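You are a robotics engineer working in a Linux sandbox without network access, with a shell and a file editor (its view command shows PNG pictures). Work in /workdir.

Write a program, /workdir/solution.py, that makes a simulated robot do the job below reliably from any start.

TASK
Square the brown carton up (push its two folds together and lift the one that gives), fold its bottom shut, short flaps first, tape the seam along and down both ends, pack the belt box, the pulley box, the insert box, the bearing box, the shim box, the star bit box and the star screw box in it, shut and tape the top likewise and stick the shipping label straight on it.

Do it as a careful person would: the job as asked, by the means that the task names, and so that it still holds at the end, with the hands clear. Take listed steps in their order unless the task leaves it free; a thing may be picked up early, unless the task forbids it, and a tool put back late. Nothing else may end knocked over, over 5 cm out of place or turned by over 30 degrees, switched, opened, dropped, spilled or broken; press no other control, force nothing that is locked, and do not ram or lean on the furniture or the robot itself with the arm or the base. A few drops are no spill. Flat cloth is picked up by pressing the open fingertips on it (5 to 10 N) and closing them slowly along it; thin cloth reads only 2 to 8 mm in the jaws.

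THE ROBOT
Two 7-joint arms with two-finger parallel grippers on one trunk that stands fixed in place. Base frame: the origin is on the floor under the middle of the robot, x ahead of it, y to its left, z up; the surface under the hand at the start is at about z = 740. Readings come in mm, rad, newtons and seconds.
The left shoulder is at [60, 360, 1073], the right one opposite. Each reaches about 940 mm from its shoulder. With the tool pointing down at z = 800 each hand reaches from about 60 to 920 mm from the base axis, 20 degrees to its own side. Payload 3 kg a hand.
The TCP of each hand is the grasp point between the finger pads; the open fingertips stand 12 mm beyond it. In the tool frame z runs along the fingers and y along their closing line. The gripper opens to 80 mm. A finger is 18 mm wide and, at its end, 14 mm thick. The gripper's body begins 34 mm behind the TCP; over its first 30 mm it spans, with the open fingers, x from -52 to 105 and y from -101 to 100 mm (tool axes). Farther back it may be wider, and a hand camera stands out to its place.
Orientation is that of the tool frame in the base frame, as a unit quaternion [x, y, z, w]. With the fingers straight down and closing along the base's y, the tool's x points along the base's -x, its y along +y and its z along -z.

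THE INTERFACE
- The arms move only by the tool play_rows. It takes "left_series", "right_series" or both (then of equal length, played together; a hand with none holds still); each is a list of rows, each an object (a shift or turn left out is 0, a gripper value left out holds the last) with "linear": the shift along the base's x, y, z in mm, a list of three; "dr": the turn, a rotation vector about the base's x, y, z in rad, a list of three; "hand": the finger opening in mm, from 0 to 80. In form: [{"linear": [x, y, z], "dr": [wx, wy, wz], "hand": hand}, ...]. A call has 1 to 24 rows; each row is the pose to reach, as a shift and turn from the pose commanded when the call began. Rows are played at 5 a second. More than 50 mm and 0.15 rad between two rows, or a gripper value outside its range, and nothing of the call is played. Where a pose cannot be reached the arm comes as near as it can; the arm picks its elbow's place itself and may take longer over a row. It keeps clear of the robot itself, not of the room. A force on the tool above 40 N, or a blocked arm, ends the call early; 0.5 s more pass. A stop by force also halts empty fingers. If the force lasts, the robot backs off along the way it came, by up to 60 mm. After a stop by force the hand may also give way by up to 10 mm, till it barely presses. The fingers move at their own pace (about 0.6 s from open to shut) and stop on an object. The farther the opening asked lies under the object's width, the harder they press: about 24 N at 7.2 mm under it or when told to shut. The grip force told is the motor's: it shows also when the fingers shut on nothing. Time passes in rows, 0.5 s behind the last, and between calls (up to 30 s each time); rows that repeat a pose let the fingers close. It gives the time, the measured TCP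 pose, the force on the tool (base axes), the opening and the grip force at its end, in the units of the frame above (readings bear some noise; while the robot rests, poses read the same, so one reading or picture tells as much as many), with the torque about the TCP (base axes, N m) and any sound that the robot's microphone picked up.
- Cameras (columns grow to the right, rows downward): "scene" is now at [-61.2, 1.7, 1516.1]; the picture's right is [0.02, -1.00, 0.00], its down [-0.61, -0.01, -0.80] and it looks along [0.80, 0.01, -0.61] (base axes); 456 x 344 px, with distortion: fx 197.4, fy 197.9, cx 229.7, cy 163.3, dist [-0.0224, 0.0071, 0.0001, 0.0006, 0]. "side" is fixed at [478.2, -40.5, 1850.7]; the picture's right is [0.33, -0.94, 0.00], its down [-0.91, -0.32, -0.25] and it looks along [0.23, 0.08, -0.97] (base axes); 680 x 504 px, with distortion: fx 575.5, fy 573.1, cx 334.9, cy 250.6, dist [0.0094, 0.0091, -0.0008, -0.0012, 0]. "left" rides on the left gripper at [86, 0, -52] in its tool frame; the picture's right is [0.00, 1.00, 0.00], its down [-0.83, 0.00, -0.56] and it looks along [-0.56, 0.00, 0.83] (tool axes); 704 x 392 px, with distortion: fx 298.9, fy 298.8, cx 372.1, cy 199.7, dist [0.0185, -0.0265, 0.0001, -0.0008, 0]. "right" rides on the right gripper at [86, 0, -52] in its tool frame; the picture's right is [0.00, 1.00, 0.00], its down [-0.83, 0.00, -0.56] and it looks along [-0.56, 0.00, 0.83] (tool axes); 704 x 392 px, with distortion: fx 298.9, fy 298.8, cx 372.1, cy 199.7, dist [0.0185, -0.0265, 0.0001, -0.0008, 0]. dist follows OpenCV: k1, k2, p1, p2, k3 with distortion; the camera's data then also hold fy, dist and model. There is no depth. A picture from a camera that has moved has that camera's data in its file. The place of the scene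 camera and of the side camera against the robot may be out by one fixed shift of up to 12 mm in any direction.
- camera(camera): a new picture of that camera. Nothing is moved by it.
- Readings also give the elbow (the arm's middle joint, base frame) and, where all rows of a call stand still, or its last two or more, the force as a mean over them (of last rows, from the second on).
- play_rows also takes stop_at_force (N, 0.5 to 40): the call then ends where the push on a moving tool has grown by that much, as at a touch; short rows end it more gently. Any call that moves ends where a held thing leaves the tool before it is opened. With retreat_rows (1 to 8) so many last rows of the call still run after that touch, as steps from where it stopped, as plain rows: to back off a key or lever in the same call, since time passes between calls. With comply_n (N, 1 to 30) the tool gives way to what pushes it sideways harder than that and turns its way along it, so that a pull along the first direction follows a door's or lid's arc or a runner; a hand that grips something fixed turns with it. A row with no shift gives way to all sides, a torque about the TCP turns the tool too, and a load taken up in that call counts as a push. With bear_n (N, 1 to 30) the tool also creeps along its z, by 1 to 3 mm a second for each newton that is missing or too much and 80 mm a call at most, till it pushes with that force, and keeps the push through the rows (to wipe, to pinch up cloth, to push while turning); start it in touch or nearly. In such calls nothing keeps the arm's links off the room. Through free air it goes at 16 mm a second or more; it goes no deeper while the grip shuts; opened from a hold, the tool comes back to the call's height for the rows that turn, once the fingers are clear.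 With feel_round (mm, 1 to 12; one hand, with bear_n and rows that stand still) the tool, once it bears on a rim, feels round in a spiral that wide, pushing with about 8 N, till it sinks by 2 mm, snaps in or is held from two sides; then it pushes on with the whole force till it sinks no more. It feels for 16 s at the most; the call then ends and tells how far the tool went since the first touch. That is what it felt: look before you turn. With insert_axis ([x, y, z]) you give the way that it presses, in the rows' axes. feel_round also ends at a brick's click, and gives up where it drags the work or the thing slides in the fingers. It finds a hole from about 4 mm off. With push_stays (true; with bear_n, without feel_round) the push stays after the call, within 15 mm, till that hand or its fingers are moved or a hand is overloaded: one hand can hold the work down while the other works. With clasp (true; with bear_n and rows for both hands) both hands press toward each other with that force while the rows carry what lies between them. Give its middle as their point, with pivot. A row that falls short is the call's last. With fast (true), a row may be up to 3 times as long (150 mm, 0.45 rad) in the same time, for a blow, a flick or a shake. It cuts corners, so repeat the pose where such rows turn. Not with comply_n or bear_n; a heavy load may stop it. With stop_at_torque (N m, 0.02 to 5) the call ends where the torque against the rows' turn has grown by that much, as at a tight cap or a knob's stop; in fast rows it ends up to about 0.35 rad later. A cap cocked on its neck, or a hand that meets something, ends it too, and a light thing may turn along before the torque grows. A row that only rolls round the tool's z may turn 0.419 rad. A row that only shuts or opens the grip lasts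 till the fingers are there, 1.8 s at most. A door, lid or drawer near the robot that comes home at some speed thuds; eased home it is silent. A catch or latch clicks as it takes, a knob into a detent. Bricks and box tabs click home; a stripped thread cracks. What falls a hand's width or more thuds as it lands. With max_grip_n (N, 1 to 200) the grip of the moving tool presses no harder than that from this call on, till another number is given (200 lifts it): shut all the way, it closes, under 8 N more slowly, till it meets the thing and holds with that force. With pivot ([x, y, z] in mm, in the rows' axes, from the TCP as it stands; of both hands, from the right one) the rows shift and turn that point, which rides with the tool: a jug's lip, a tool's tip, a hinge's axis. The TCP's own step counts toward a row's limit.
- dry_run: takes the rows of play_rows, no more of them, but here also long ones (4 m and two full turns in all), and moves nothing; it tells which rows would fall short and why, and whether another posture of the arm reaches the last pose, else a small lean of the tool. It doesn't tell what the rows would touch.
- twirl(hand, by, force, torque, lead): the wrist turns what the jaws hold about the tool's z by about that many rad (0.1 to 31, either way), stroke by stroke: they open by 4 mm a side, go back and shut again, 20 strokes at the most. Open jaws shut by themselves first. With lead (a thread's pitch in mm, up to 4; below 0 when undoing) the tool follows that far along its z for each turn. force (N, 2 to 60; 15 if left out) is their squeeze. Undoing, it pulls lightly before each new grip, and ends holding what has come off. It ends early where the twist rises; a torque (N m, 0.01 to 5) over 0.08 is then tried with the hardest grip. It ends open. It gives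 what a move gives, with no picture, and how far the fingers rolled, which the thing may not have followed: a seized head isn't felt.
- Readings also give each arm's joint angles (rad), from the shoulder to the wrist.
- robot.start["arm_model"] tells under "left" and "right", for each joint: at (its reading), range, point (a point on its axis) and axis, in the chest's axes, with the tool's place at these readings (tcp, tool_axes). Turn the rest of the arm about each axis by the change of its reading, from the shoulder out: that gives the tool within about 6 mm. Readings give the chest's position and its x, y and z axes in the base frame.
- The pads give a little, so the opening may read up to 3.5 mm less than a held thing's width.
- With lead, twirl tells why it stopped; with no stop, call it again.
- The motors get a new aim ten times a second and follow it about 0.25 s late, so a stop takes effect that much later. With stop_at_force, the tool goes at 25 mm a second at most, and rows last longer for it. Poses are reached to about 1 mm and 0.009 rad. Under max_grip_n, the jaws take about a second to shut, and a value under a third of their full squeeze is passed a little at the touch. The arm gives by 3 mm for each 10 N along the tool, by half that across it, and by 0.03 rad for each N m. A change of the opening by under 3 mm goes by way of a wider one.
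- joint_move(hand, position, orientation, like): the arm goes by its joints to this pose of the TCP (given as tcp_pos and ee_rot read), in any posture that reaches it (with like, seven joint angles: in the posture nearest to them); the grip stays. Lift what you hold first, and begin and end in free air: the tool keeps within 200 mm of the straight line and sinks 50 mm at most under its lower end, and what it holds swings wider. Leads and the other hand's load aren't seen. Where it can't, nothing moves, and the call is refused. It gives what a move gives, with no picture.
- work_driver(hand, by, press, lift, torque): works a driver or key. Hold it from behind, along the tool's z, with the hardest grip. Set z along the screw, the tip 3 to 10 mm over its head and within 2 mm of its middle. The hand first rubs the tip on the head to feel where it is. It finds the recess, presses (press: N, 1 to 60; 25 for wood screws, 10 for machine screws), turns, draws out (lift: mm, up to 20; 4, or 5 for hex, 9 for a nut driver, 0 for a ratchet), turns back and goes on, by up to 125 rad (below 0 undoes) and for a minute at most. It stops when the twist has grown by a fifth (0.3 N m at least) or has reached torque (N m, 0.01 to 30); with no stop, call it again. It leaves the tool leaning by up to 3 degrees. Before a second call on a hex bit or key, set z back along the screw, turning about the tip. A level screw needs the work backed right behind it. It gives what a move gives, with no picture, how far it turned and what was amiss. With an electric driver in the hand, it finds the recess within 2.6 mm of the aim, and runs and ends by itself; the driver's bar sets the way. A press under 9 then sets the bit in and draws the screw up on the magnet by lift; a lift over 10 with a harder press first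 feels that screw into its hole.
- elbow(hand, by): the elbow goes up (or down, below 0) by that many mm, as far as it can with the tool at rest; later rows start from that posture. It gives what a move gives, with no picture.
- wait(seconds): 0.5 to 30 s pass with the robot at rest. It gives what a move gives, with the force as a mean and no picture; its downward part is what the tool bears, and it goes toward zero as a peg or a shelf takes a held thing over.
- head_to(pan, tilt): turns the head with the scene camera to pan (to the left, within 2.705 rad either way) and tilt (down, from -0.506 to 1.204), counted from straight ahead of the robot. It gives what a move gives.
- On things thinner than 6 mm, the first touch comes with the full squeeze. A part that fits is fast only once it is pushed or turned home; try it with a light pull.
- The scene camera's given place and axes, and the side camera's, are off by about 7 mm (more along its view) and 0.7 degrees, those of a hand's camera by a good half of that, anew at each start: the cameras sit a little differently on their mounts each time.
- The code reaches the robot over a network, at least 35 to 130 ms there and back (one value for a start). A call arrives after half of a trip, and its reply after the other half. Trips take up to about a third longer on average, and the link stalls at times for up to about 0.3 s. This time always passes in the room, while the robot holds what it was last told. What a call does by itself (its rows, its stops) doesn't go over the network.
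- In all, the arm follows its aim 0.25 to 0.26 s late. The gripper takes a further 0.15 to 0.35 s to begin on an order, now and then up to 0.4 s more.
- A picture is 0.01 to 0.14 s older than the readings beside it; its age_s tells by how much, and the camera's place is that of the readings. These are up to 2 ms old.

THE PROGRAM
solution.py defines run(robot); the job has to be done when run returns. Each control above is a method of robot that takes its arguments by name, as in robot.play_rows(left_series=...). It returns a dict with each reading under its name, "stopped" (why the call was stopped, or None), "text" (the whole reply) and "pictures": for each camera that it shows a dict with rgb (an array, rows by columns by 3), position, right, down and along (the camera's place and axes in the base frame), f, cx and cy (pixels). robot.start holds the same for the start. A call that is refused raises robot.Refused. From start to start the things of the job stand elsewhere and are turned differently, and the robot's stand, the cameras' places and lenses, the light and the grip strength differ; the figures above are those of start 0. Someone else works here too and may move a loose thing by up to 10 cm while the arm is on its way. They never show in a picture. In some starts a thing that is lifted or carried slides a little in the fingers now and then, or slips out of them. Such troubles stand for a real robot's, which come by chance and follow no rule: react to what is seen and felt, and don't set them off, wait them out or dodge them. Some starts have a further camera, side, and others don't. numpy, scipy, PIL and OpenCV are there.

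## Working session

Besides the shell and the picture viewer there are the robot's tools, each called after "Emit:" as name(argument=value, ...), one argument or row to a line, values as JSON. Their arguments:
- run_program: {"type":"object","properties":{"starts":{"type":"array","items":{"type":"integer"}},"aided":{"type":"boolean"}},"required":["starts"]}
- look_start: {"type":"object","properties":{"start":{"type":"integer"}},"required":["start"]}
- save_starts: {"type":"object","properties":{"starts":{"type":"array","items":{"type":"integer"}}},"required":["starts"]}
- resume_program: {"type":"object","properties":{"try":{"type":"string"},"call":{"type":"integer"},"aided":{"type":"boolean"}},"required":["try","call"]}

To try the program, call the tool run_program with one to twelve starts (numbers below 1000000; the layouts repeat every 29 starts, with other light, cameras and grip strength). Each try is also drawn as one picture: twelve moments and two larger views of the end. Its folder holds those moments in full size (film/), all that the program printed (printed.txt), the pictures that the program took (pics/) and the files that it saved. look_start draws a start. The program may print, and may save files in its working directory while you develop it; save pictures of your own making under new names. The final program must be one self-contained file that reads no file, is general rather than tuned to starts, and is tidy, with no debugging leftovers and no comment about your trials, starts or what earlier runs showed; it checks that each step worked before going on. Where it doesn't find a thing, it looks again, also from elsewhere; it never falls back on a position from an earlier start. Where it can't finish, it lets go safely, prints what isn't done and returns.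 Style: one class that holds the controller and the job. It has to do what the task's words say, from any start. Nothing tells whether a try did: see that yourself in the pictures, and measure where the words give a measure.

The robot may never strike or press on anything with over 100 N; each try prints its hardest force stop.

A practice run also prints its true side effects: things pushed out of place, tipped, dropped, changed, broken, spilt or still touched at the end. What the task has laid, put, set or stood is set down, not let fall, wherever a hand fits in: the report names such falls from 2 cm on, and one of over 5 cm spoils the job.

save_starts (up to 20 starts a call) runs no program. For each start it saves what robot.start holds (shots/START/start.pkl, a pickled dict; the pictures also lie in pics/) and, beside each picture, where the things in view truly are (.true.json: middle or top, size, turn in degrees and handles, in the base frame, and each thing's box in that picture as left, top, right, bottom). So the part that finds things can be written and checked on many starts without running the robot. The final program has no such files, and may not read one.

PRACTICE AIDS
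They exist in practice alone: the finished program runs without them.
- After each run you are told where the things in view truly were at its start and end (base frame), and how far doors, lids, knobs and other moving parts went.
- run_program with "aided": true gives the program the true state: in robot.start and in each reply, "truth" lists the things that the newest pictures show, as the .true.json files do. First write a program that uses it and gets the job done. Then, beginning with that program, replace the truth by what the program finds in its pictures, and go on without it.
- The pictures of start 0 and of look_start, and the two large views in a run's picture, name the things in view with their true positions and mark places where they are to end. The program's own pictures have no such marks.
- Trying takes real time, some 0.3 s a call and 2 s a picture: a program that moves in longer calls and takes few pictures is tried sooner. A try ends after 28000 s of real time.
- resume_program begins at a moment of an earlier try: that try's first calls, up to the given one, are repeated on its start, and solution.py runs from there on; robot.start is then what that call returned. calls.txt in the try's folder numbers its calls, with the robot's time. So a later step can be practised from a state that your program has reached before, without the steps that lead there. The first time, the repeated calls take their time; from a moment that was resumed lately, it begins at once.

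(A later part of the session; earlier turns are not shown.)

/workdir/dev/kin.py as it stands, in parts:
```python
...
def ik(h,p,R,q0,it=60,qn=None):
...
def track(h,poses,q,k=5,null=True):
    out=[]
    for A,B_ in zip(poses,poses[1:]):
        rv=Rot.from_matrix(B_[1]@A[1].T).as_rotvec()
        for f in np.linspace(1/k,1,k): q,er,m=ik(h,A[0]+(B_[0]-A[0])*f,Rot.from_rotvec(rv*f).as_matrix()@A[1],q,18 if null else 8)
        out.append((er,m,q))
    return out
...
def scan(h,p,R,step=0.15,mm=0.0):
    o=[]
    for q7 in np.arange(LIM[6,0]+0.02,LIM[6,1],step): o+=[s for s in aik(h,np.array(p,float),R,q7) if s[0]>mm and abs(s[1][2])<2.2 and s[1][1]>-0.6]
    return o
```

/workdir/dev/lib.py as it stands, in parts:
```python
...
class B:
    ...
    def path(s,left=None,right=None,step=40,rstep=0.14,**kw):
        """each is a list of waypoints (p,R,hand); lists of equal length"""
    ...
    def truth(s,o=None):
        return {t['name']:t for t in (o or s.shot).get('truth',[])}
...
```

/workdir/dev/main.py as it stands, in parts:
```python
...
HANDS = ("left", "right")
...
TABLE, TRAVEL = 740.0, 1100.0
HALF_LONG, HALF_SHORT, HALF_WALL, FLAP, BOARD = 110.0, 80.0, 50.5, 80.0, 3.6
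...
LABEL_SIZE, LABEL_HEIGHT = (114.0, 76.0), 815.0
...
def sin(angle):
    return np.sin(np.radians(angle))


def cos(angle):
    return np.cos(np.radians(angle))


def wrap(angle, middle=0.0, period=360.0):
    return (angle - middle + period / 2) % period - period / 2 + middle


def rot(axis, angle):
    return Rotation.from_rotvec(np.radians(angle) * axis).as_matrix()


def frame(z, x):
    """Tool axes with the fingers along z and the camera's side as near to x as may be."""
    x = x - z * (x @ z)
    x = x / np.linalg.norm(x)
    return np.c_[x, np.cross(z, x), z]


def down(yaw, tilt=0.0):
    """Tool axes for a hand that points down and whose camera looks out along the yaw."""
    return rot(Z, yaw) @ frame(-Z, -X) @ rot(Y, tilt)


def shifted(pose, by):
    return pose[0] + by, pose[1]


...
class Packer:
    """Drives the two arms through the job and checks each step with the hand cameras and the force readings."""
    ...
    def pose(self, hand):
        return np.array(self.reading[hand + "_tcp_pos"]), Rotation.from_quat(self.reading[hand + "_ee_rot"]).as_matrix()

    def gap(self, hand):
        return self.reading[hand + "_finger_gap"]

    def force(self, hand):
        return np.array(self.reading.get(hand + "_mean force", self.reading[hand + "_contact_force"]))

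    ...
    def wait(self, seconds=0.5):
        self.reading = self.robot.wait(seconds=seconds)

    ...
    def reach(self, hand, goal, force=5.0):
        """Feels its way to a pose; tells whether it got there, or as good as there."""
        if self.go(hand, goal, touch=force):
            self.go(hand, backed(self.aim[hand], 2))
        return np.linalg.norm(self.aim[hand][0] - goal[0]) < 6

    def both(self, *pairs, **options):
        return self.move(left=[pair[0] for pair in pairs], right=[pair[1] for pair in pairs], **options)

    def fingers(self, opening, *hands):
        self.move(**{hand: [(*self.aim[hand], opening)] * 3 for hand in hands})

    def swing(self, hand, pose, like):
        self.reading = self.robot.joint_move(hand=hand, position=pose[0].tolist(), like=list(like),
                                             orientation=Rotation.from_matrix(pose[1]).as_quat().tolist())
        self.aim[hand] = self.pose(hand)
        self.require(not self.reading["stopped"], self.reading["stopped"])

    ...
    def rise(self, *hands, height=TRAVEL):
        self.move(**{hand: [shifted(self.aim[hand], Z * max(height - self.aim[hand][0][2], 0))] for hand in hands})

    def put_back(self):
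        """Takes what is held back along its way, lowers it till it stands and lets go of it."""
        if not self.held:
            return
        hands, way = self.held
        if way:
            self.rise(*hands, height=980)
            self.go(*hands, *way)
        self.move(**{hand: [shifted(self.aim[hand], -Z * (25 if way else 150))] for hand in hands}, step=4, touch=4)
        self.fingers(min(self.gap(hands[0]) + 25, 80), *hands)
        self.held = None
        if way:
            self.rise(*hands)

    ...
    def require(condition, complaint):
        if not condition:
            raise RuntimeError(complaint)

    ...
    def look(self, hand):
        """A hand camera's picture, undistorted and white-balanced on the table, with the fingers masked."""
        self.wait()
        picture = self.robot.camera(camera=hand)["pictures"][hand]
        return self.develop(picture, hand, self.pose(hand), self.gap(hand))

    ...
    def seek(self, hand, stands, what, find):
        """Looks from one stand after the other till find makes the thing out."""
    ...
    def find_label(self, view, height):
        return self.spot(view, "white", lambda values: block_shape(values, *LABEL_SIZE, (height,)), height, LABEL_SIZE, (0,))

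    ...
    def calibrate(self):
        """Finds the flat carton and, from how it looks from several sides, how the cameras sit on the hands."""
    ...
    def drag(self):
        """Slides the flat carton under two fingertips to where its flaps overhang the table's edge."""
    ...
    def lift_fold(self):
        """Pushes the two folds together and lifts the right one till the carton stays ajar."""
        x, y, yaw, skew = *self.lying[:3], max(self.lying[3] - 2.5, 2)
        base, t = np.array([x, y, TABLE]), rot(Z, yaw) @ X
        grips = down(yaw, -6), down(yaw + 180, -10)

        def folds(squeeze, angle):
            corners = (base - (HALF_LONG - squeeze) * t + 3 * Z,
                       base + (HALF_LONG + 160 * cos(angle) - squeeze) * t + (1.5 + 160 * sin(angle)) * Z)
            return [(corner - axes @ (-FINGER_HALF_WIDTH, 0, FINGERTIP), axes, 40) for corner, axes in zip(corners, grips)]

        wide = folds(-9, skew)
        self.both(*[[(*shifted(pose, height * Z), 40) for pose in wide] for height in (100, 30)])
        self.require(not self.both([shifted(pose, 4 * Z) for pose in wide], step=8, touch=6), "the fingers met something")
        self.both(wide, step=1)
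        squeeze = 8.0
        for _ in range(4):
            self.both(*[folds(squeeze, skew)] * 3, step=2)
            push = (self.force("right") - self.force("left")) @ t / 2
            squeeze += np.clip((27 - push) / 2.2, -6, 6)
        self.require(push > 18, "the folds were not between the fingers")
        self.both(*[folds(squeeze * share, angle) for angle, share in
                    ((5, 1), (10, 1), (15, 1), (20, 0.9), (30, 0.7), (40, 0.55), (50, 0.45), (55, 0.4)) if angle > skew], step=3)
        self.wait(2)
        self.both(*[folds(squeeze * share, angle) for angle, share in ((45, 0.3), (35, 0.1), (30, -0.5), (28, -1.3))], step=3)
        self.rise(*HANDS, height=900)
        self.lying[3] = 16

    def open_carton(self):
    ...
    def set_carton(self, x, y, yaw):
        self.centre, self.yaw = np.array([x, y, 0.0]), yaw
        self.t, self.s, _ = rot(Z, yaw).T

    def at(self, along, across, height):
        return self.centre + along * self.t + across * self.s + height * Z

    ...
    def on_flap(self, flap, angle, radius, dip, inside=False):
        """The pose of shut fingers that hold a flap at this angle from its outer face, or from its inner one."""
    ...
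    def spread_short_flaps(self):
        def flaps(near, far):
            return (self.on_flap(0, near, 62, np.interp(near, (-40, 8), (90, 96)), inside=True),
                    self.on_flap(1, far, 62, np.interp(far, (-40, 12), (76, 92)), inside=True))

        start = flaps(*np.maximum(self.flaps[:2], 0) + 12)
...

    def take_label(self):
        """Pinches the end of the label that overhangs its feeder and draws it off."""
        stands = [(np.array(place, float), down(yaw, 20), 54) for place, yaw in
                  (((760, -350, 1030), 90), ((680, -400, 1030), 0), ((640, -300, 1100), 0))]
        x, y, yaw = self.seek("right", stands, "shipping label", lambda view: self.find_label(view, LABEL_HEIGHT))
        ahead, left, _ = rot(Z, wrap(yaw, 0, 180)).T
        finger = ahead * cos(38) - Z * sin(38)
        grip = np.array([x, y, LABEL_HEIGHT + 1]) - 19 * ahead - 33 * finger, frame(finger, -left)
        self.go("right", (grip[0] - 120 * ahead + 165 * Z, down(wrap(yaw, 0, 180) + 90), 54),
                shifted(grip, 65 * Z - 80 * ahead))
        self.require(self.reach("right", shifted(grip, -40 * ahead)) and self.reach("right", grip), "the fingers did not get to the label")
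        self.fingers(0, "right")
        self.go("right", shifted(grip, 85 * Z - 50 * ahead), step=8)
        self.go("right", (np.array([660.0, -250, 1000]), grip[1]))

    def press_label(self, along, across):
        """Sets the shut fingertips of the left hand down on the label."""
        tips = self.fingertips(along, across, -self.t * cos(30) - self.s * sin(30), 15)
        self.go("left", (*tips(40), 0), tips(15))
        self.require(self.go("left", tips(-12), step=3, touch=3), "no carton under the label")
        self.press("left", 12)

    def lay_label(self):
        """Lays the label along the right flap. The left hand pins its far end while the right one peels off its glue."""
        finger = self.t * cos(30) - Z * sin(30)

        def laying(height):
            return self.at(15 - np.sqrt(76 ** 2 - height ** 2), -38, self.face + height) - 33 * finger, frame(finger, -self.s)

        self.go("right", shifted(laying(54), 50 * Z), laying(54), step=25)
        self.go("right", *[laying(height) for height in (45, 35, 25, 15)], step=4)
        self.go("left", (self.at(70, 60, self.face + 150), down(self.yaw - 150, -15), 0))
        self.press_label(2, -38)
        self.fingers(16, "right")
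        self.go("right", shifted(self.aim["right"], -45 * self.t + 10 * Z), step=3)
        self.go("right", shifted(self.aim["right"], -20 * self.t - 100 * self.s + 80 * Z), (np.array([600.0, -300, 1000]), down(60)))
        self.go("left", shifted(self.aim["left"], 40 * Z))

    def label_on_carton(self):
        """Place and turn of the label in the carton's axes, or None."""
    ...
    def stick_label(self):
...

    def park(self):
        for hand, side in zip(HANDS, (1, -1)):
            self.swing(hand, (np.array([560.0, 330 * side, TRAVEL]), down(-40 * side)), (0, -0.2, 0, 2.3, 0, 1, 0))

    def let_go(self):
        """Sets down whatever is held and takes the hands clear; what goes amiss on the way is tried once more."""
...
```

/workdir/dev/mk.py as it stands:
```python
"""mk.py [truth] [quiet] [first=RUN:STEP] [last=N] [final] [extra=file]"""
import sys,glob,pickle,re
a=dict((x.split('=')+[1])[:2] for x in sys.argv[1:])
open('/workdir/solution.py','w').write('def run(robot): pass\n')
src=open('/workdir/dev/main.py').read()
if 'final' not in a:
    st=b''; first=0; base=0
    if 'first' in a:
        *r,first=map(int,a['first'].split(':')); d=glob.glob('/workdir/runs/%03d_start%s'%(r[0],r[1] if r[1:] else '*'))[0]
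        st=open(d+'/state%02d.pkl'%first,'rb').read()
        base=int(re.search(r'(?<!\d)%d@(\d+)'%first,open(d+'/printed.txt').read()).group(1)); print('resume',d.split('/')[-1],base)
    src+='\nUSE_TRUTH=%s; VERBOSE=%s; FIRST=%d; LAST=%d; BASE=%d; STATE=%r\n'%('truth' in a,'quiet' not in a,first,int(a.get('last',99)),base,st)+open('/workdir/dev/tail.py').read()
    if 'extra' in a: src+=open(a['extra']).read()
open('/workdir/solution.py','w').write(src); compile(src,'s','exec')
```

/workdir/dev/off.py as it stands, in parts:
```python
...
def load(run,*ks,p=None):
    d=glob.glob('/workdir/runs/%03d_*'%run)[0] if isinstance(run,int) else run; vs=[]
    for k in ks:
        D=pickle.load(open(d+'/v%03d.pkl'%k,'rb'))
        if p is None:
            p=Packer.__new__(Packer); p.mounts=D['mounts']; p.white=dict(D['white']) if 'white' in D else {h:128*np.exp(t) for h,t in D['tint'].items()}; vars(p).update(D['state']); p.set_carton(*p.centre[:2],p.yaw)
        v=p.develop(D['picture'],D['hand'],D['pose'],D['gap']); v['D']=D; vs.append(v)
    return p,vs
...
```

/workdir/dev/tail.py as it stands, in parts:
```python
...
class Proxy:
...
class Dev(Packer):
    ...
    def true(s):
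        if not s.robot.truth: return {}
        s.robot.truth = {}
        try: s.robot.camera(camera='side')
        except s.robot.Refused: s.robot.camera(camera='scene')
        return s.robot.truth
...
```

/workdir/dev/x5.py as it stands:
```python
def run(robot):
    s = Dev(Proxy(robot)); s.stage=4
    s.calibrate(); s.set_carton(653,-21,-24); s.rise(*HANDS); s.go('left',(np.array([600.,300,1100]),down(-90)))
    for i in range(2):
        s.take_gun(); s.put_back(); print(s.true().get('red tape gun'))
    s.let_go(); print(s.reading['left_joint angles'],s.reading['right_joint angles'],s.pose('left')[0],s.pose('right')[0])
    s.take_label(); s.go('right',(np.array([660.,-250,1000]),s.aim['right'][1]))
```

```bash
cd /workdir; cat > tmp/k1.py <<'EOF'
import sys; sys.path.insert(0,'/workdir/dev')
from kin import *
from main import *
np.set_printoptions(precision=2,suppress=True,linewidth=200)
for dip in (30,38,45):
  for x,y,yaw in ((845,-380,0),(724,-432,10),(885,-400,-2),(852,-417,-16)):
    ahead,left,_=rot(Z,yaw).T; f=ahead*cos(dip)-Z*sin(dip)
    for back,up in ((40,0),):
        p=np.array([x,y,816.])-19*ahead-33*f-back*ahead+up*Z; R=frame(f,-left)
        S=scan('right',p,R,0.3,0.0); S.sort(key=lambda a:-a[0])
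        print(dip,x,y,back); 
        for m,q,e in S[:4]: print('   %.2f'%m,q,e.round())
EOF
python3 tmp/k1.py; python3 - <<'EOF'
import json,glob
for k in range(6):
    for f in glob.glob('/workdir/shots/%d/pics/*.true.json'%k):
        d=json.load(open(f)); L=d if isinstance(d,list) else d.get('things',list(d.values())[0])
        r=[(t['centre'],t['yaw']) for t in L if isinstance(t,dict) and t['name']=='shipping label']
        if r: print(k,r); break
EOF
```

```text
30 845 -380 40
   0.07 [ 1.05  1.28 -1.11  1.9   2.79  0.64 -3.33] [ 280. -125. 1130.]
   0.07 [-1.19  1.44  1.19  1.89 -2.79  0.61 -0.03] [ 250. -625. 1085.]
   0.06 [ 1.17  1.55 -1.24  1.93  2.8   0.73 -3.03] [ 255.  -99. 1053.]
   0.04 [-1.06  1.2   1.05  1.86 -2.82  0.53  0.27] [ 274. -595. 1150.]
30 724 -432 40
   0.26 [-0.33  0.45  0.13  2.25  2.6   0.63  1.77] [ 263. -419. 1322.]
   0.20 [-0.86  0.56  0.63  2.21  2.66  0.5   1.47] [ 244. -499. 1304.]
   0.10 [-1.13  0.73  0.87  2.18  2.76  0.41  1.17] [ 224. -558. 1274.]
   0.05 [-1.62  1.5   1.17  2.16 -2.82  0.38 -0.33] [ 119. -681. 1063.]
30 885 -400 40
   0.13 [-1.09  1.43  1.16  1.72 -2.74  0.56 -0.03] [ 275. -606. 1085.]
   0.12 [ 0.9   1.27 -1.05  1.71  2.74  0.54 -3.33] [ 311. -159. 1128.]
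   0.12 [ 1.03  1.52 -1.22  1.75  2.74  0.64 -3.03] [ 290. -129. 1060.]
   0.10 [-0.95  1.2   0.99  1.69 -2.76  0.47  0.27] [ 296. -574. 1144.]
30 852 -417 40
   0.27 [-0.5   0.77  0.49  1.83 -2.59  0.57  0.87] [ 318. -456. 1249.]
   0.24 [-0.1   0.7   0.06  1.79 -2.62  0.44  1.17] [ 326. -382. 1261.]
   0.24 [-0.83  0.96  0.86  1.88 -2.62  0.72  0.57] [ 301. -533. 1209.]
   0.17 [ 0.24  0.74 -0.3   1.75 -2.7   0.35  1.47] [ 329. -319. 1254.]
38 845 -380 40
   0.36 [-1.07  1.21  1.07  1.84 -2.5   0.51 -0.03] [ 273. -596. 1146.]
   0.35 [ 1.08  1.34 -1.17  1.89  2.51  0.65 -3.03] [ 276. -119. 1114.]
   0.32 [ 0.9   1.07 -0.96  1.83  2.5   0.48 -3.33] [ 299. -167. 1184.]
   0.32 [-0.89  1.    0.87  1.79 -2.54  0.37  0.27] [ 295. -549. 1199.]
38 724 -432 40
   0.30 [-0.48  0.47  0.31  2.16  2.56  0.37  1.77] [ 261. -435. 1319.]
   0.28 [-1.53  1.29  1.14  2.15 -2.58  0.36 -0.33] [ 149. -669. 1128.]
   0.26 [ 1.17  1.31 -1.26  2.35  2.6   1.13 -3.33] [ 253. -103. 1130.]
   0.22 [-1.63  1.51  1.2   2.2  -2.49  0.49 -0.63] [ 117. -681. 1062.]
38 885 -400 40
   0.45 [-0.94  1.19  0.98  1.67 -2.41  0.43 -0.03] [ 298. -571. 1147.]
   0.44 [ 0.91  1.29 -1.08  1.7   2.43  0.54 -3.03] [ 311. -157. 1123.]
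   0.41 [-0.74  1.01  0.73  1.61 -2.45  0.28  0.27] [ 318. -522. 1190.]
   0.32 [ 0.71  1.05 -0.82  1.64  2.42  0.36 -3.33] [ 329. -208. 1180.]
38 852 -417 40
   0.51 [-0.59  0.81  0.57  1.79 -2.35  0.46  0.57] [ 314. -477. 1241.]
   0.48 [-0.21  0.72  0.14  1.73 -2.39  0.29  0.87] [ 327. -405. 1256.]
   0.46 [-0.93  1.05  0.97  1.85 -2.41  0.69  0.27] [ 293. -557. 1189.]
   0.40 [ 0.89  1.16 -0.94  1.68  2.46  0.2  -3.03] [ 307. -162. 1153.]
45 845 -380 40
   0.67 [-0.86  0.98  0.83  1.78 -2.19  0.32 -0.03] [ 297. -542. 1203.]
   0.62 [ 0.93  1.1  -1.    1.83  2.22  0.5  -3.03] [ 297. -160. 1176.]
   0.60 [-0.6   0.83  0.52  1.71 -2.26  0.14  0.27] [ 316. -484. 1233.]
   0.45 [-0.39  0.78  0.3   1.64 -2.42  0.04  0.57] [ 326. -444. 1242.]
45 724 -432 40
   0.50 [-1.4   1.07  1.06  2.13 -2.36  0.28 -0.33] [ 181. -641. 1188.]
   0.41 [-1.55  1.32  1.18  2.19 -2.28  0.47 -0.63] [ 144. -672. 1121.]
   0.35 [-1.27  0.92  0.96  2.07 -2.51  0.17 -0.03] [ 207. -609. 1225.]
   0.32 [ 1.12  1.15 -1.24  2.3   2.37  1.   -3.33] [ 262. -126. 1178.]
45 885 -400 40
   0.75 [-0.63  0.94  0.57  1.59 -2.02  0.18 -0.03] [ 326. -499. 1202.]
   0.62 [ 0.67  1.02 -0.76  1.63  2.05  0.32 -3.03] [ 331. -217. 1187.]
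   0.56 [-0.34  0.87  0.2   1.51 -2.07 -0.01  0.27] [ 342. -442. 1216.]
   0.50 [-0.96  1.22  1.03  1.67 -2.12  0.49 -0.33] [ 296. -575. 1140.]
45 852 -417 40
   0.79 [-0.64  0.83  0.61  1.76 -2.07  0.41  0.27] [ 312. -488. 1236.]
   0.70 [-0.14  0.73  0.01  1.69 -2.04  0.13  0.57] [ 330. -396. 1253.]
   0.66 [ 0.81  1.07 -0.83  1.7   2.03  0.17 -2.73] [ 314. -183. 1177.]
   0.57 [ 0.59  0.94 -0.57  1.62  2.12 -0.   -3.03] [ 330. -231. 1204.]
0 [([810.0, -419.0, 815.0], -85.0)]
1 [([852.0, -417.0, 815.0], -106.0)]
2 [([885.0, -400.0, 815.0], -92.0)]
3 [([757.0, -399.0, 815.0], -118.0)]
4 [([724.0, -432.0, 815.0], -100.0)]
5 [([845.0, -380.0, 815.0], -90.0)]
```

```bash
cd /workdir; cat > tmp/k2.py <<'EOF'
import sys; sys.path.insert(0,'/workdir/dev')
from kin import *
from main import *
np.set_printoptions(precision=2,suppress=True,linewidth=200)
p=Packer.__new__(Packer); p.face=845; p.set_carton(662,-10,-17)
finger = p.t * cos(30) - Z * sin(30)
def laying(height): return p.at(15 - np.sqrt(76 ** 2 - height ** 2), -38, p.face + height) - 33 * finger, frame(finger, -p.s)
S=scan('right',*laying(15),0.3,0.0); S.sort(key=lambda a:-a[0])
for m,q,e in S[:8]: print('   %.2f'%m,q,e.round())
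dip=42
for like in ((-0.9,1.0,0.9,1.8,-2.3,0.4,0),(0.9,1.1,-1.,1.83,2.3,0.5,-3.0)):
 for x,y,yaw in ((845,-380,0),(724,-432,-10),(885,-400,-2),(852,-417,-16),(757,-399,-28),(810,-419,5),(780,-400,20)):
    ahead,left,_=rot(Z,yaw).T; f=ahead*cos(dip)-Z*sin(dip)
    g=(np.array([x,y,816.])-19*ahead-33*f,frame(f,-left))
    a=shifted(g,65*Z-80*ahead)
    q,er,m=ik('right',*a,like,60,qn=like); print(x,y,yaw,'%.1f %.2f'%(er,m),q)
    o=track('right',[a,shifted(g,-40*ahead),g,shifted(g,85*Z-50*ahead),(np.array([660.,-250,1000]),g[1]),shifted(laying(54),50*Z),laying(15),shifted(laying(15),-45*p.t+10*Z)],q,null=False)
    print('    ',np.array([e for e,_,_ in o]),np.array([m for _,m,_ in o]),o[-1][2])
EOF
python3 tmp/k2.py; sed -n '/== 17/,$p' runs/088_start58/log.txt | grep "meet" | cut -c1-400
```

```text
   0.89 [ 0.18  0.53  0.62  2.15 -1.85  1.1   0.87] [ 266. -274. 1312.]
   0.89 [ 1.68  0.76 -1.02  2.15 -1.29  0.35  0.87] [ 104. -105. 1272.]
   0.70 [ 1.86  1.02 -1.22  2.22 -0.8   0.12  0.57] [  55.  -65. 1214.]
   0.61 [ 1.91  1.12 -1.23  2.26 -0.4   0.06  0.27] [  35.  -54. 1186.]
   0.54 [ 1.94  1.19 -1.2   2.28 -0.02  0.04 -0.03] [  22.  -49. 1164.]
   0.50 [-0.42  1.23  1.32  2.22 -2.34  1.73  0.57] [ 371. -413. 1159.]
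   0.48 [ 1.96  1.25 -1.17  2.27  0.35  0.05 -0.33] [  11.  -44. 1141.]
   0.38 [ 2.    1.35 -1.16  2.23  0.74  0.11 -0.63] [  -2.  -42. 1110.]
845 -380 0 0.0 0.61 [-1.05  0.82  0.99  1.99 -2.25  0.34  0.06]
     [0. 0. 0. 0. 0. 0. 0.] [0.52 0.63 0.76 0.81 0.87 0.84 0.8 ] [-0.16  0.71  1.08  2.24 -1.95  1.4   0.83]
724 -432 -10 0.0 0.45 [-1.47  0.68  1.26  2.41 -2.41  0.52  0.35]
     [0. 0. 0. 0. 0. 0. 0.] [0.33 0.39 0.55 0.78 0.87 0.82 0.79] [-0.19  0.75  1.11  2.24 -1.97  1.44  0.82]
885 -400 -2 0.0 0.72 [-0.97  0.88  0.93  1.85 -2.14  0.34 -0.05]
     [0. 0. 0. 0. 0. 0. 0.] [0.63 0.56 0.83 0.81 0.87 0.85 0.8 ] [-0.16  0.71  1.07  2.24 -1.95  1.4   0.83]
852 -417 -16 0.0 0.72 [-0.99  0.79  1.    2.01 -2.14  0.6   0.22]
     [0. 0. 0. 0. 0. 0. 0.] [0.61 0.65 0.81 0.79 0.87 0.84 0.79] [-0.16  0.72  1.08  2.24 -1.95  1.41  0.83]
757 -399 -28 0.0 0.74 [-1.02  0.58  1.11  2.29 -2.04  0.81  0.53]
     [0. 0. 0. 0. 0. 0. 0.] [0.66 0.67 0.82 0.82 0.87 0.84 0.79] [-0.16  0.71  1.08  2.24 -1.95  1.41  0.83]
810 -419 5 0.0 0.50 [-1.2   0.8   0.99  2.03 -2.36  0.19  0.03]
     [0. 0. 0. 0. 0. 0. 0.] [0.43 0.57 0.66 0.83 0.87 0.85 0.8 ] [-0.15  0.7   1.07  2.24 -1.94  1.39  0.83]
780 -400 20 0.0 0.43 [-1.19  0.81  0.9   1.95 -2.44 -0.11 -0.11]
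     [0. 0. 0. 0. 0. 0. 0.] [0.39 0.48 0.4  0.55 0.87 0.85 0.8 ] [-0.14  0.7   1.06  2.24 -1.94  1.39  0.83]
845 -380 0 0.0 0.53 [ 1.09  0.94 -1.12  2.03  2.24  0.51 -3.12]
     [ 0.    0.    0.    0.   19.18  0.    2.68] [0.52 0.54 0.63 0.73 0.   0.04 0.  ] [ 1.66  1.03 -0.76  1.77  2.33 -0.58 -2.48]
724 -432 -10 0.0 0.44 [ 1.39  0.91 -1.3   2.4   2.42  0.5  -3.16]
     [ 0.    0.    0.    0.   38.22  0.    6.92] [0.32 0.38 0.54 0.48 0.   0.02 0.  ] [ 1.65  1.02 -0.74  1.78  2.29 -0.58 -2.46]
885 -400 -2 0.0 0.64 [ 0.98  1.   -1.08  1.89  2.16  0.49 -3.01]
     [ 0.    0.    0.    0.   24.9   0.    4.57] [0.53 0.46 0.71 0.71 0.   0.03 0.  ] [ 1.66  1.03 -0.75  1.77  2.32 -0.58 -2.47]
852 -417 -16 0.0 0.74 [ 1.01  0.94 -0.99  1.91  2.13  0.19 -2.82]
     [0. 0. 0. 0. 0. 0. 0.] [0.57 0.54 0.74 0.57 0.29 0.19 0.18] [ 2.21  1.55 -1.24  2.25  1.11  0.33 -0.82]
757 -399 -28 0.0 0.47 [ 1.18  0.82 -0.95  2.03  2.39 -0.1  -2.91]
     [ 0.    0.    0.    0.   19.46  0.    2.8 ] [0.43 0.52 0.41 0.04 0.   0.04 0.  ] [ 1.66  1.03 -0.76  1.77  2.33 -0.58 -2.48]
810 -419 5 0.0 0.35 [ 1.07  0.89 -1.2   2.17  2.25  0.7  -3.3 ]
     [ 0.    0.    0.    0.   18.93  0.    2.58] [0.35 0.44 0.44 0.72 0.   0.04 0.  ] [ 1.66  1.03 -0.76  1.77  2.33 -0.58 -2.48]
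780 -400 20 0.0 0.12 [ 1.01  0.81 -1.24  2.25  2.12  0.95 -3.53]
     [0.   0.   0.   0.   6.91 0.   0.  ] [0.11 0.19 0.2  0.48 0.   0.06 0.01] [ 1.69  1.06 -0.81  1.76  2.42 -0.56 -2.55]
546 lay_label:1084 t1011 [656.3 -30.5 858.3] F[-3.3  2.1 11.5] g0.1 | [ 488.6 -128.6  987.5] F[ 1.3 -0.3 -0.2] g16.0 Tz-0.02 ['right hand out of reach, approached as far as the arm can: row 6 (row 6: the arm would meet the other arm; short by 27.0 mm and 0.122 rad)']
594 lay_label:1084 t1098 [656.9 -32.6 858.9] F[-4.3  3.1 10.8] g0.0 | [ 500.2 -133.6  971.2] F[ 0.3  0.9 -0.8] g16.2 Tz-0.00 ['right hand out of reach, approached as far as the arm can: row 6 (row 6: the arm would meet the other arm; short by 23.0 mm and 0.105 rad)']
```

```bash
cd /workdir; for s in 34 30; do echo == $s; grep "lift_fold\|lying\|again" runs/088_start$s/log.txt | sed 's/ \+/ /g; s/\[ /[/g' | cut -c1-175 | head -26; done; grep -c "again" runs/088_*/log.txt; grep -h "lift_fold.*40 N" runs/088_*/log.txt | sed 's/ \+/ /g; s/\[ /[/g' | cut -c1-170
```

```text
== 34
 lying v6 [725.9 129.4 -90. 2. ] err [0.9 -0.6 -0. 0. ] m0.78 [0.7 -2.5 -0.7 -0. 0.1 0.3 -0.6 6.3 1.6 0.4 -0.2 -0.2]
21 watch_lying:542 t31 [725.4 220.6 999.8] F[-0.1 -0.6 0.3] g80.0 | [725.7 -120.8 1000.8] F[0.3 0.5 -0.4] g80.0 Tz0.01 
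 lying v8 [726.3 129.1 -89.9 2.9] err [1.3 -0.9 0.1 0.9] m0.72 
32 watch_lying:542 t46 [607.1 174.4 1002.9] F[0.4 0.7 -1.1] g79.9 | [605. -165.5 999.3] F[0.4 -0.4 -1.2] g80.0 Tz-0.01 
 lying v10 [607.9 83.8 -90.4 3.7] err [0.9 -2.2 0.6 1.7] m0.73 
38 lift_fold:582 t50 [609. 212.1 786.5] F[-0.8 0.7 0.7] g40.0 | [605.1 -205.7 785.8] F[-0.4 0.4 0.4] g39.8 Tz-0.03 
39 lift_fold:583 t52 [609.3 212.4 759.3] F[0.6 -0.3 0.1] g40.0 | [605.5 -204.6 758.6] F[-0.4 0.2 0.3] g39.8 Tz-0.01 
40 lift_fold:584 t53 [609.3 212.7 755.6] F[0.3 0.3 0.4] g40.0 | [605.9 -204.6 754.8] F[0. 0. 0.4] g39.8 Tz0.04 
41 lift_fold:587 t56 [610.9 203.3 755.1] F[-0.2 16.2 1.8] g40.0 | [607.9 -196. 755.3] F[-0.3 -16.3 -0.1] g39.8 Tz-0.13 
42 lift_fold:587 t58 [610.7 202.9 755.2] F[0.1 26.7 0.6] g40.0 | [607.9 -196. 755.4] F[-0.4 -26.7 -0.5] g39.8 Tz-0.28 
43 lift_fold:587 t59 [610.7 202.9 755.2] F[0.2 26.9 0.2] g40.0 | [607.9 -196. 755.4] F[-0.4 -27. -0.5] g39.8 Tz-0.29 
44 lift_fold:587 t60 [610.7 202.9 755.2] F[-0. 26.8 0.5] g40.0 | [607.9 -196. 755.4] F[-0.3 -27.1 -0.4] g39.8 Tz-0.22 
45 lift_fold:591 t65 [611.1 207.8 754.8] F[-0.3 29.3 0.9] g40.0 | [608.7 -184.6 824.3] F[-0.5 -33.3 4.9] g39.8 Tz-0.37 
46 lift_fold:591 t68 [610.4 210. 754.5] F[-0.6 0.4 -0.5] g40.0 | [609.8 -175.7 846.6] F[-0.4 0.2 0.9] g39.8 Tz0.00 ['stopped in row 9 (right hand): the force on the tool passe
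== again
51 watch_lying:542 t77 [606.7 174. 997.8] F[0.8 0.7 0.1] g80.2 | [607.3 -164.5 998.9] F[0.1 -0.7 -0.2] g79.9 Tz-0.00 
 lying v12 [609.3 87.3 -90.2 3.5] err [1.3 -1.7 -0.2 1.5] m0.71 
57 lift_fold:582 t81 [610.4 215.9 785.3] F[0. 0.1 1. ] g39.9 | [606.8 -203.6 788.5] F[-0.7 0.3 0.6] g40.2 Tz-0.00 
58 lift_fold:583 t83 [610.7 216.7 757.3] F[0.3 0.1 -0.6] g39.9 | [607.1 -202.9 762.3] F[0.3 -0.7 0.5] g40.2 Tz-0.01 
59 lift_fold:584 t84 [610.7 216.8 753.8] F[-0.3 0.3 0.1] g39.9 | [608. -202.8 757.1] F[0.8 -0.1 -0.3] g40.2 Tz0.00 
60 lift_fold:587 t87 [610.3 206.6 753. ] F[0. 14.6 1.2] g39.9 | [609.2 -193.4 757.2] F[-0.4 -13.8 1.1] g40.2 Tz-0.17 
61 lift_fold:587 t88 [610.7 206.3 753.1] F[0. 25.9 0.2] g39.9 | [609.6 -193.3 757.5] F[-0.1 -25.8 0.2] g40.2 Tz-0.21 
62 lift_fold:587 t90 [610.9 206.3 753.3] F[-0.4 27. 2.1] g39.9 | [609.4 -193.2 757.3] F[0.3 -27.3 1.7] g40.2 Tz-0.20 
63 lift_fold:587 t91 [610.8 206.4 753.3] F[-0.4 26.5 1.9] g39.9 | [609.9 -193.2 757.4] F[-1. -27.5 2. ] g40.2 Tz-0.23 
64 lift_fold:591 t96 [610.2 207.3 753.1] F[-1.5 22. 0. ] g39.9 | [610.5 -175.6 827.1] F[-2.3 -20.4 8.8] g40.2 Tz-0.25 
65 lift_fold:591 t102 [609.9 206.8 753.2] F[1.6 11.8 -1.8] g39.9 | [610.5 -127.9 884.3] F[0.6 -8.6 10.2] g40.2 Tz-0.04 
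== 30
 lying v6 [664.9 96.5 -90.3 2.6] err [-3.1 -0.8 0.7 0.6] m0.63 [1. 1.2 1.7 0.3 0.1 0.1 4.1 5.3 2.3 0.1 -0.1 -0.5]
21 watch_lying:542 t29 [665. 185.9 1000.5] F[0.3 0.1 0.1] g80.1 | [664.4 -152.4 1000.2] F[0.1 -0.3 0.3] g79.9 Tz0.02 
 lying v8 [664.9 95.9 -90.5 2.9] err [-3.1 -1.1 0.5 0.9] m0.61 
32 watch_lying:542 t42 [607. 176.1 1000. ] F[-1. 0.7 -0.9] g80.2 | [604.7 -165.5 1000.7] F[0. -0.2 -0.5] g79.4 Tz0.01 
 lying v10 [607.2 84.9 -90.2 2.9] err [-2.8 -1.1 -0.2 0.9] m0.62 
38 lift_fold:582 t46 [608.9 214. 784.8] F[-1.1 -0.5 1. ] g40.0 | [605.5 -206.3 787.6] F[-0.1 -0.1 0.7] g39.7 Tz-0.02 
39 lift_fold:583 t48 [608.5 214.5 758.3] F[0. -0.6 0.2] g40.0 | [605.2 -205.4 761.2] F[-0.5 -1. 0.6] g39.7 Tz0.00 
40 lift_fold:584 t49 [607.9 214.6 755. ] F[0.1 -0.2 -0.3] g40.0 | [605.5 -205.3 757. ] F[0.3 0.1 -0.3] g39.7 Tz0.02 
41 lift_fold:587 t52 [608.8 204.1 754.9] F[0.4 15. 2.7] g40.0 | [606.3 -195.4 757.4] F[-0.7 -14.9 1.2] g39.8 Tz-0.19 
42 lift_fold:587 t54 [609.2 204. 754.9] F[-0.1 25. 3.7] g40.0 | [607. -195.2 757.8] F[0.1 -26. 1.2] g39.8 Tz-0.37 
43 lift_fold:587 t55 [609.3 204. 754.9] F[-1. 26.9 4.1] g40.0 | [607. -195.2 757.8] F[-0.4 -25.6 1.1] g39.8 Tz-0.34 
44 lift_fold:587 t56 [609.2 204.1 754.9] F[-0.6 27.1 4.1] g40.0 | [606.9 -195.1 757.8] F[-0.9 -27.8 1.4] g39.8 Tz-0.36 
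45 lift_fold:591 t61 [609.5 205.2 754.6] F[1.9 22.7 0.2] g40.0 | [608.2 -177.8 826.7] F[-0.4 -21.4 8.4] g39.8 Tz-0.29 
46 lift_fold:591 t67 [608.2 205.4 754.1] F[1.1 12.6 0. ] g40.0 | [608. -130.3 883.9] F[-1. -10.3 9.7] g39.4 Tz-0.09 
47 lift_fold:591 t68 [608.1 205.2 753.9] F[0.8 13.6 -1.6] g40.0 | [607.7 -126.4 886.8] F[-0.9 -10. 9. ] g39.4 Tz-0.10 
48 lift_fold:593 t70 [608.1 205.2 753.9] F[0.8 12.6 -0. ] g40.0 | [607.7 -126.3 886.9] F[-0.4 -9.9 9.4] g39.4 Tz-0.14 
49 lift_fold:594 t76 [608.4 208.4 754.7] F[-0.2 -0.5 -0.8] g40.0 | [605.7 -175.3 837.1] F[0.4 -1. -0.1] g39.5 Tz0.02 
50 lift_fold:594 t78 [607.7 224. 754.1] F[0.2 -0.7 0.3] g40.0 | [606.1 -196.2 827.2] F[0.4 -0.2 -0.1] g39.5 Tz-0.00 
51 lift_fold:595 t79 [609.2 222.9 899.5] F[-0.4 0.6 0.1] g40.0 | [604.9 -196.4 900.2] F[0.4 0.2 -0.8] g39.5 Tz0.03 
52 watch_lying:542 t81 [607.2 178. 1000.8] F[0.5 0.2 -0.6] g80.0 | [607.2 -162.6 999.3] F[-1.4 0.2 -0.6] g79.5 Tz0.00 
 lying v12 [606.1 84.3 -90.1 19.3] err [-2.9 -1.7 -0.1 0.4] m0.62 
runs/088_start29/log.txt:3
runs/088_start30/log.txt:0
runs/088_start31/log.txt:4
runs/088_start32/log.txt:0
runs/088_start33/log.txt:1
runs/088_start34/log.txt:2
runs/088_start35/log.txt:1
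runs/088_start36/log.txt:5
runs/088_start58/log.txt:3
runs/088_start60/log.txt:3
runs/088_start61/log.txt:2
runs/088_start62/log.txt:3
46 lift_fold:591 t65 [609.2 213.3 754.5] F[0.2 0.5 -0.1] g39.9 | [611.6 -174.3 839.2] F[-0.3 0. 0. ] g40.2 Tz-0.01 ['stopped in row 7 (right hand): the force on the tool 
46 lift_fold:591 t71 [609.2 212.2 754.6] F[-0.3 2.9 0.4] g40.2 | [609.8 -174.9 849.7] F[-1.1 -4.2 0.9] g39.6 Tz-0.11 ['stopped in row 10 (right hand): the force on the to
```

```bash
cd /workdir; for s in 29 30 31 32 33 34 35 36 58 60 61 62; do grep "lift_fold:5[89]" runs/088_start$s/log.txt | awk '/:587/{p=$0; next} /:591/{if(p){print p; print $0; p=""}}' | sed 's/ \+/ /g; s/\[ /[/g; s/g[34][0-9.]*//g; s/lift_fold://; s/Tz.*//' | awk -v s=$s '{print s, $0}' | cut -c1-150; done
```

```text
29 44 587 t58 [608.4 204.8 754.2] F[-1.1 27.3 2.1]  | [611.2 -195. 757.6] F[-0.2 -27. 3.2]  
29 45 591 t63 [608.5 205.2 753.9] F[-2.1 21.3 2.5]  | [612.2 -177.8 827.1] F[-0.1 -21.3 7.4]  
30 44 587 t56 [609.2 204.1 754.9] F[-0.6 27.1 4.1]  | [606.9 -195.1 757.8] F[-0.9 -27.8 1.4]  
30 45 591 t61 [609.5 205.2 754.6] F[1.9 22.7 0.2]  | [608.2 -177.8 826.7] F[-0.4 -21.4 8.4]  
31 44 587 t62 [612. 204.4 754.9] F[-0.8 27.8 2.6]  | [608.2 -194.8 755.7] F[-0.1 -27.5 -0.5]  
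31 45 591 t68 [611.7 209.1 754.8] F[1.6 28.7 1.4]  | [610.1 -183.1 824.4] F[-0.2 -33.5 6. ]  
31 63 587 t94 [612.3 211.7 753.1] F[-0.5 26.9 2. ]  | [613.6 -187.7 757. ] F[-0.6 -28. -0.2]  
31 64 591 t100 [611.6 212.5 753.1] F[0.7 19.3 0.2]  | [614.9 -170.1 827.5] F[-0.7 -20.8 8.7]  
32 44 587 t60 [608.9 204.8 754.7] F[-0.1 25.9 3. ]  | [612.3 -195. 757.4] F[-0.1 -25.5 1. ]  
32 45 591 t65 [608.5 205.7 754.3] F[1.6 20.8 2.5]  | [612.5 -177.3 826.6] F[1. -21.8 8.4]  
33 44 587 t58 [609.1 206. 754. ] F[-0.5 27.7 2. ]  | [609.5 -193.6 757.1] F[0.4 -27.6 0.7]  
33 45 591 t64 [609.3 206.8 753.8] F[-0.6 21.8 1.8]  | [610.2 -176.1 827.1] F[0. -21.4 8.7]  
34 44 587 t60 [610.7 202.9 755.2] F[-0. 26.8 0.5]  | [607.9 -196. 755.4] F[-0.3 -27.1 -0.4]  
34 45 591 t65 [611.1 207.8 754.8] F[-0.3 29.3 0.9]  | [608.7 -184.6 824.3] F[-0.5 -33.3 4.9]  
34 63 587 t91 [610.8 206.4 753.3] F[-0.4 26.5 1.9]  | [609.9 -193.2 757.4] F[-1. -27.5 2. ]  
34 64 591 t96 [610.2 207.3 753.1] F[-1.5 22. 0. ]  | [610.5 -175.6 827.1] F[-2.3 -20.4 8.8]  
35 44 587 t60 [609.6 205. 755. ] F[-0.3 26.7 2. ]  | [610.1 -194.3 757. ] F[-1. -27.4 1.1]  
35 45 591 t65 [610.1 209.8 754.9] F[0.4 29.9 1.7]  | [611.9 -183.2 824.7] F[0.1 -33.9 5.6]  
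35 63 587 t92 [610.4 210.7 753.3] F[-1.1 26.9 2.7]  | [613.4 -188.9 757.7] F[0.1 -26. 0.7]  
35 64 591 t98 [610.4 211.1 753.1] F[-0.8 22.1 0.9]  | [614.3 -171.3 827.6] F[1.1 -21.4 8.3]  
36 44 587 t58 [609.1 207.7 754.9] F[-0.5 27.9 2.3]  | [609.5 -191.4 755. ] F[-0.2 -27.2 -0.6]  
36 45 591 t63 [609.2 211.5 754.9] F[0. 30.1 1.1]  | [611.1 -180.9 824.3] F[-0.7 -35.4 5.8]  
36 63 587 t89 [610.7 212.7 753.5] F[-0.8 27.2 2. ]  | [612.8 -187.2 757.9] F[0.6 -27.5 -0.3]  
36 64 591 t94 [610.4 213.2 753.2] F[-0.7 22.8 1.9]  | [614.7 -169.5 827.6] F[-1.9 -23. 9. ]  
58 44 587 t59 [610.3 205. 754.6] F[-0.2 27.6 3.4]  | [608.7 -194.5 757.7] F[-0.4 -27.3 1.2]  
58 45 591 t64 [610.3 206.1 754.5] F[-1.2 23.2 1.5]  | [609.6 -175.9 828.4] F[-1.7 -22.5 9.8]  
60 44 587 t59 [610.1 205. 754.3] F[-0.4 28.2 2.4]  | [612.1 -194.7 757.1] F[-0.3 -27.2 1. ]  
60 45 591 t64 [610. 205.7 754.1] F[-1.4 21.4 1.4]  | [612.5 -177.4 826.6] F[0.1 -22.1 9.4]  
61 44 587 t63 [609.2 204.6 754.8] F[0.7 26.9 1.5]  | [606.3 -194.5 756.4] F[-0.1 -27.3 -0.3]  
61 45 591 t68 [609.3 208.7 754.6] F[0.7 29. 0.9]  | [608.6 -183.5 825.9] F[-1. -32.6 6. ]  
61 63 587 t95 [608.1 213.2 753.3] F[-1.4 26.5 1.6]  | [612.1 -186.6 757.3] F[0.6 -27.4 1.3]  
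61 64 591 t101 [607.3 213.6 753.1] F[-2.5 22.3 2.1]  | [613.7 -169.1 827.5] F[0.2 -20.9 7.8]  
62 44 587 t55 [608.2 204.8 753.5] F[-0.2 27.1 -0.1]  | [610.3 -194.9 757.5] F[-0.3 -27.2 0.2]  
62 45 591 t61 [607.8 204.9 753.3] F[0.2 21.4 -1.1]  | [610.7 -177.5 827.4] F[-1.7 -21.8 8.7]  
```

```bash
cd /workdir; python3 - <<'EOF'
s=open('dev/main.py').read()
def rep(a,b,n=1):
    global s
    assert s.count(a)==n,(s.count(a),a); s=s.replace(a,b)
rep('''        grips = down(yaw, -6), down(yaw + 180, -10)

        def folds(squeeze, angle):
            corners = (base - (HALF_LONG - squeeze) * t + 3 * Z,
                       base + (HALF_LONG + 160 * cos(angle) - squeeze) * t + (1.5 + 160 * sin(angle)) * Z)
''','''        grips, heights = (down(yaw, -6), down(yaw + 180, -10)), np.array([2.6, 2.2])

        def folds(squeeze, angle):
            corners = (base - (HALF_LONG - squeeze) * t + heights[0] * Z,
                       base + (HALF_LONG + 160 * cos(angle) - squeeze) * t + (heights[1] + 160 * sin(angle)) * Z)
''')
rep('''        self.both(wide, step=1)
        squeeze = 8.0
''','''        self.both(wide, wide, wide, step=1)
        heights += [pose[0][2] - self.pose(hand)[0][2] for pose, hand in zip(wide, HANDS)]
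        squeeze = 8.0
''')
rep('''            return (self.on_flap(0, near, 62, np.interp(near, (-40, 8), (90, 96)), inside=True),
                    self.on_flap(1, far, 62, np.interp(far, (-40, 12), (76, 92)), inside=True))
''','''            apart = np.interp(near, (-15, 5), (0, 20)) * self.s
            return ((*shifted(self.on_flap(0, near, 62, np.interp(near, (-40, 8), (90, 96)), inside=True), apart), 0),
                    (*shifted(self.on_flap(1, far, 62, np.interp(far, (-40, 12), (76, 92)), inside=True), -apart), 0))
''')
a=s.index('    def take_label(self):'); b=s.index('    def press_label(')
s=s[:a]+'''    def take_label(self):
        """Pinches the end of the label that overhangs its feeder and draws it off.

        The hand backs off as it shuts, so that the lower finger lifts the end instead of pushing it along."""
        stands = [(np.array(place, float), down(yaw, 20), 62) for place, yaw in
                  (((760, -350, 1030), 90), ((680, -400, 1030), 0), ((640, -300, 1100), 0))]
        x, y, yaw = self.seek("right", stands, "shipping label", lambda view: self.find_label(view, LABEL_HEIGHT))
        self.require(y < -250, "the label is not on its feeder")
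        ahead = rot(Z, wrap(yaw, 0, 180)) @ X
        finger = ahead * cos(42) - Z * sin(42)

        def pinch(share, back=0, height=0):
            lead = share * (8 * ahead - 6 * Z) - back * ahead + height * Z
            return np.array([x, y, LABEL_HEIGHT + 1]) - 19 * ahead - 33 * finger + lead, frame(finger, np.cross(ahead, Z))

        self.swing("right", pinch(1, 80, 170), (-1.05, 0.8, 1.0, 2.0, -2.25, 0.4, 0.1))
        self.go("right", pinch(1, 70, 60))
        self.require(self.reach("right", pinch(1, 40)) and self.reach("right", pinch(1)), "the fingers did not get to the label")
        for share, opening in ((1, 54), (0.75, 40), (0.5, 27), (0.25, 14), (0, 6)):
            self.go("right", (*pinch(share), opening))
        self.fingers(0, "right")
        self.require(self.gap("right") < 1, "the label is wedged between the fingers")
        self.go("right", pinch(0, 50, 85), step=8)
        self.go("right", (np.array([660.0, -250, 1000]), pinch(0)[1]))

'''+s[b:]
rep('self.at(70, 60, self.face + 150)','self.at(45, 60, self.face + 130)')
rep('''        self.go("right", shifted(self.aim["right"], -20 * self.t - 100 * self.s + 80 * Z), (np.array([600.0, -300, 1000]), down(60)))
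        self.go("left", shifted(self.aim["left"], 40 * Z))
''','''        self.go("right", shifted(self.aim["right"], -20 * self.t - 100 * self.s + 80 * Z), (np.array([600.0, -330, 1050]), laying(0)[1]))
        self.go("left", shifted(self.aim["left"], 40 * Z))
        self.park("right")
''')
rep('''    def park(self):
        for hand, side in zip(HANDS, (1, -1)):
            self.swing(hand, (np.array([560.0, 330 * side, TRAVEL]), down(-40 * side)), (0, -0.2, 0, 2.3, 0, 1, 0))

''','')
rep('''    def put_back(self):''','''    def park(self, *hands):
        for hand in hands or HANDS:
            side = 1 if hand == "left" else -1
            self.swing(hand, (np.array([560.0, 330 * side, TRAVEL]), down(-40 * side)), (0, -0.2, 0, 2.3, 0, 1, 0))

    def put_back(self):''')
open('dev/main.py','w').write(s)
EOF
cat > dev/x4.py <<'EOF'

from PIL import Image
class Lab(Dev):
    ims=[]; on=False
    def shot(s,tag):
        s.wait(0.6); f=s.force('right'); g=s.force('left'); im=s.robot.camera(camera='right')['pictures']['right']['rgb']
        s.ims.append(im[40:,130:610])
        k=s.robot.truth.get('shipping label'); R=rot(Z,s.yaw)
        print(tag,k and (np.round((np.array(k['centre'])-s.at(0,0,s.face))@R).tolist(),k.get('tilt'),k['yaw']),'F',(f@R)[[0,2]],'g%.1f'%s.gap('right'),np.round(s.reading['right_joint angles'],2).tolist())
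    def go(s,hand,*g,**o):
        r=super().go(hand,*g,**o)
        if hand=='right' and (o.get('step') in (4,8) or len(g[0])==3 and g[0][2] in (54,27,6)): s.shot('p')
        return r
    def watch(s):
        s.both([(s.at(0, 155 * side, s.face + 225), down(s.yaw - 90 * side), 80) for side in (1, -1)])
        return [s.look(hand) for hand in HANDS]
def run(robot):
    s = Lab(Proxy(robot)); s.stage=17
    s.open_carton.__func__; s.calibrate(); s.drag(); 
    x,y=s.lying[:2]; s.set_carton(x+55,y-150+38,-10); s.face=752
    s.rise(*HANDS,height=1040)
    s.both([(np.array([640.,170,1040]),down(-100)),(np.array([640.,-250,1040]),down(80))])
    try: s.stick_label(); print(s.label_on_carton())
    except Exception as e: print(repr(e))
    ims=s.ims+[s.ims[0]*0]*(-len(s.ims)%5)
    Image.fromarray(np.vstack([np.hstack(ims[i:i+5]) for i in range(0,len(ims),5)]).astype('uint8')).save('m.png')
EOF
python3 dev/mk.py quiet extra=dev/x4.py
```

```text
(no output)
```

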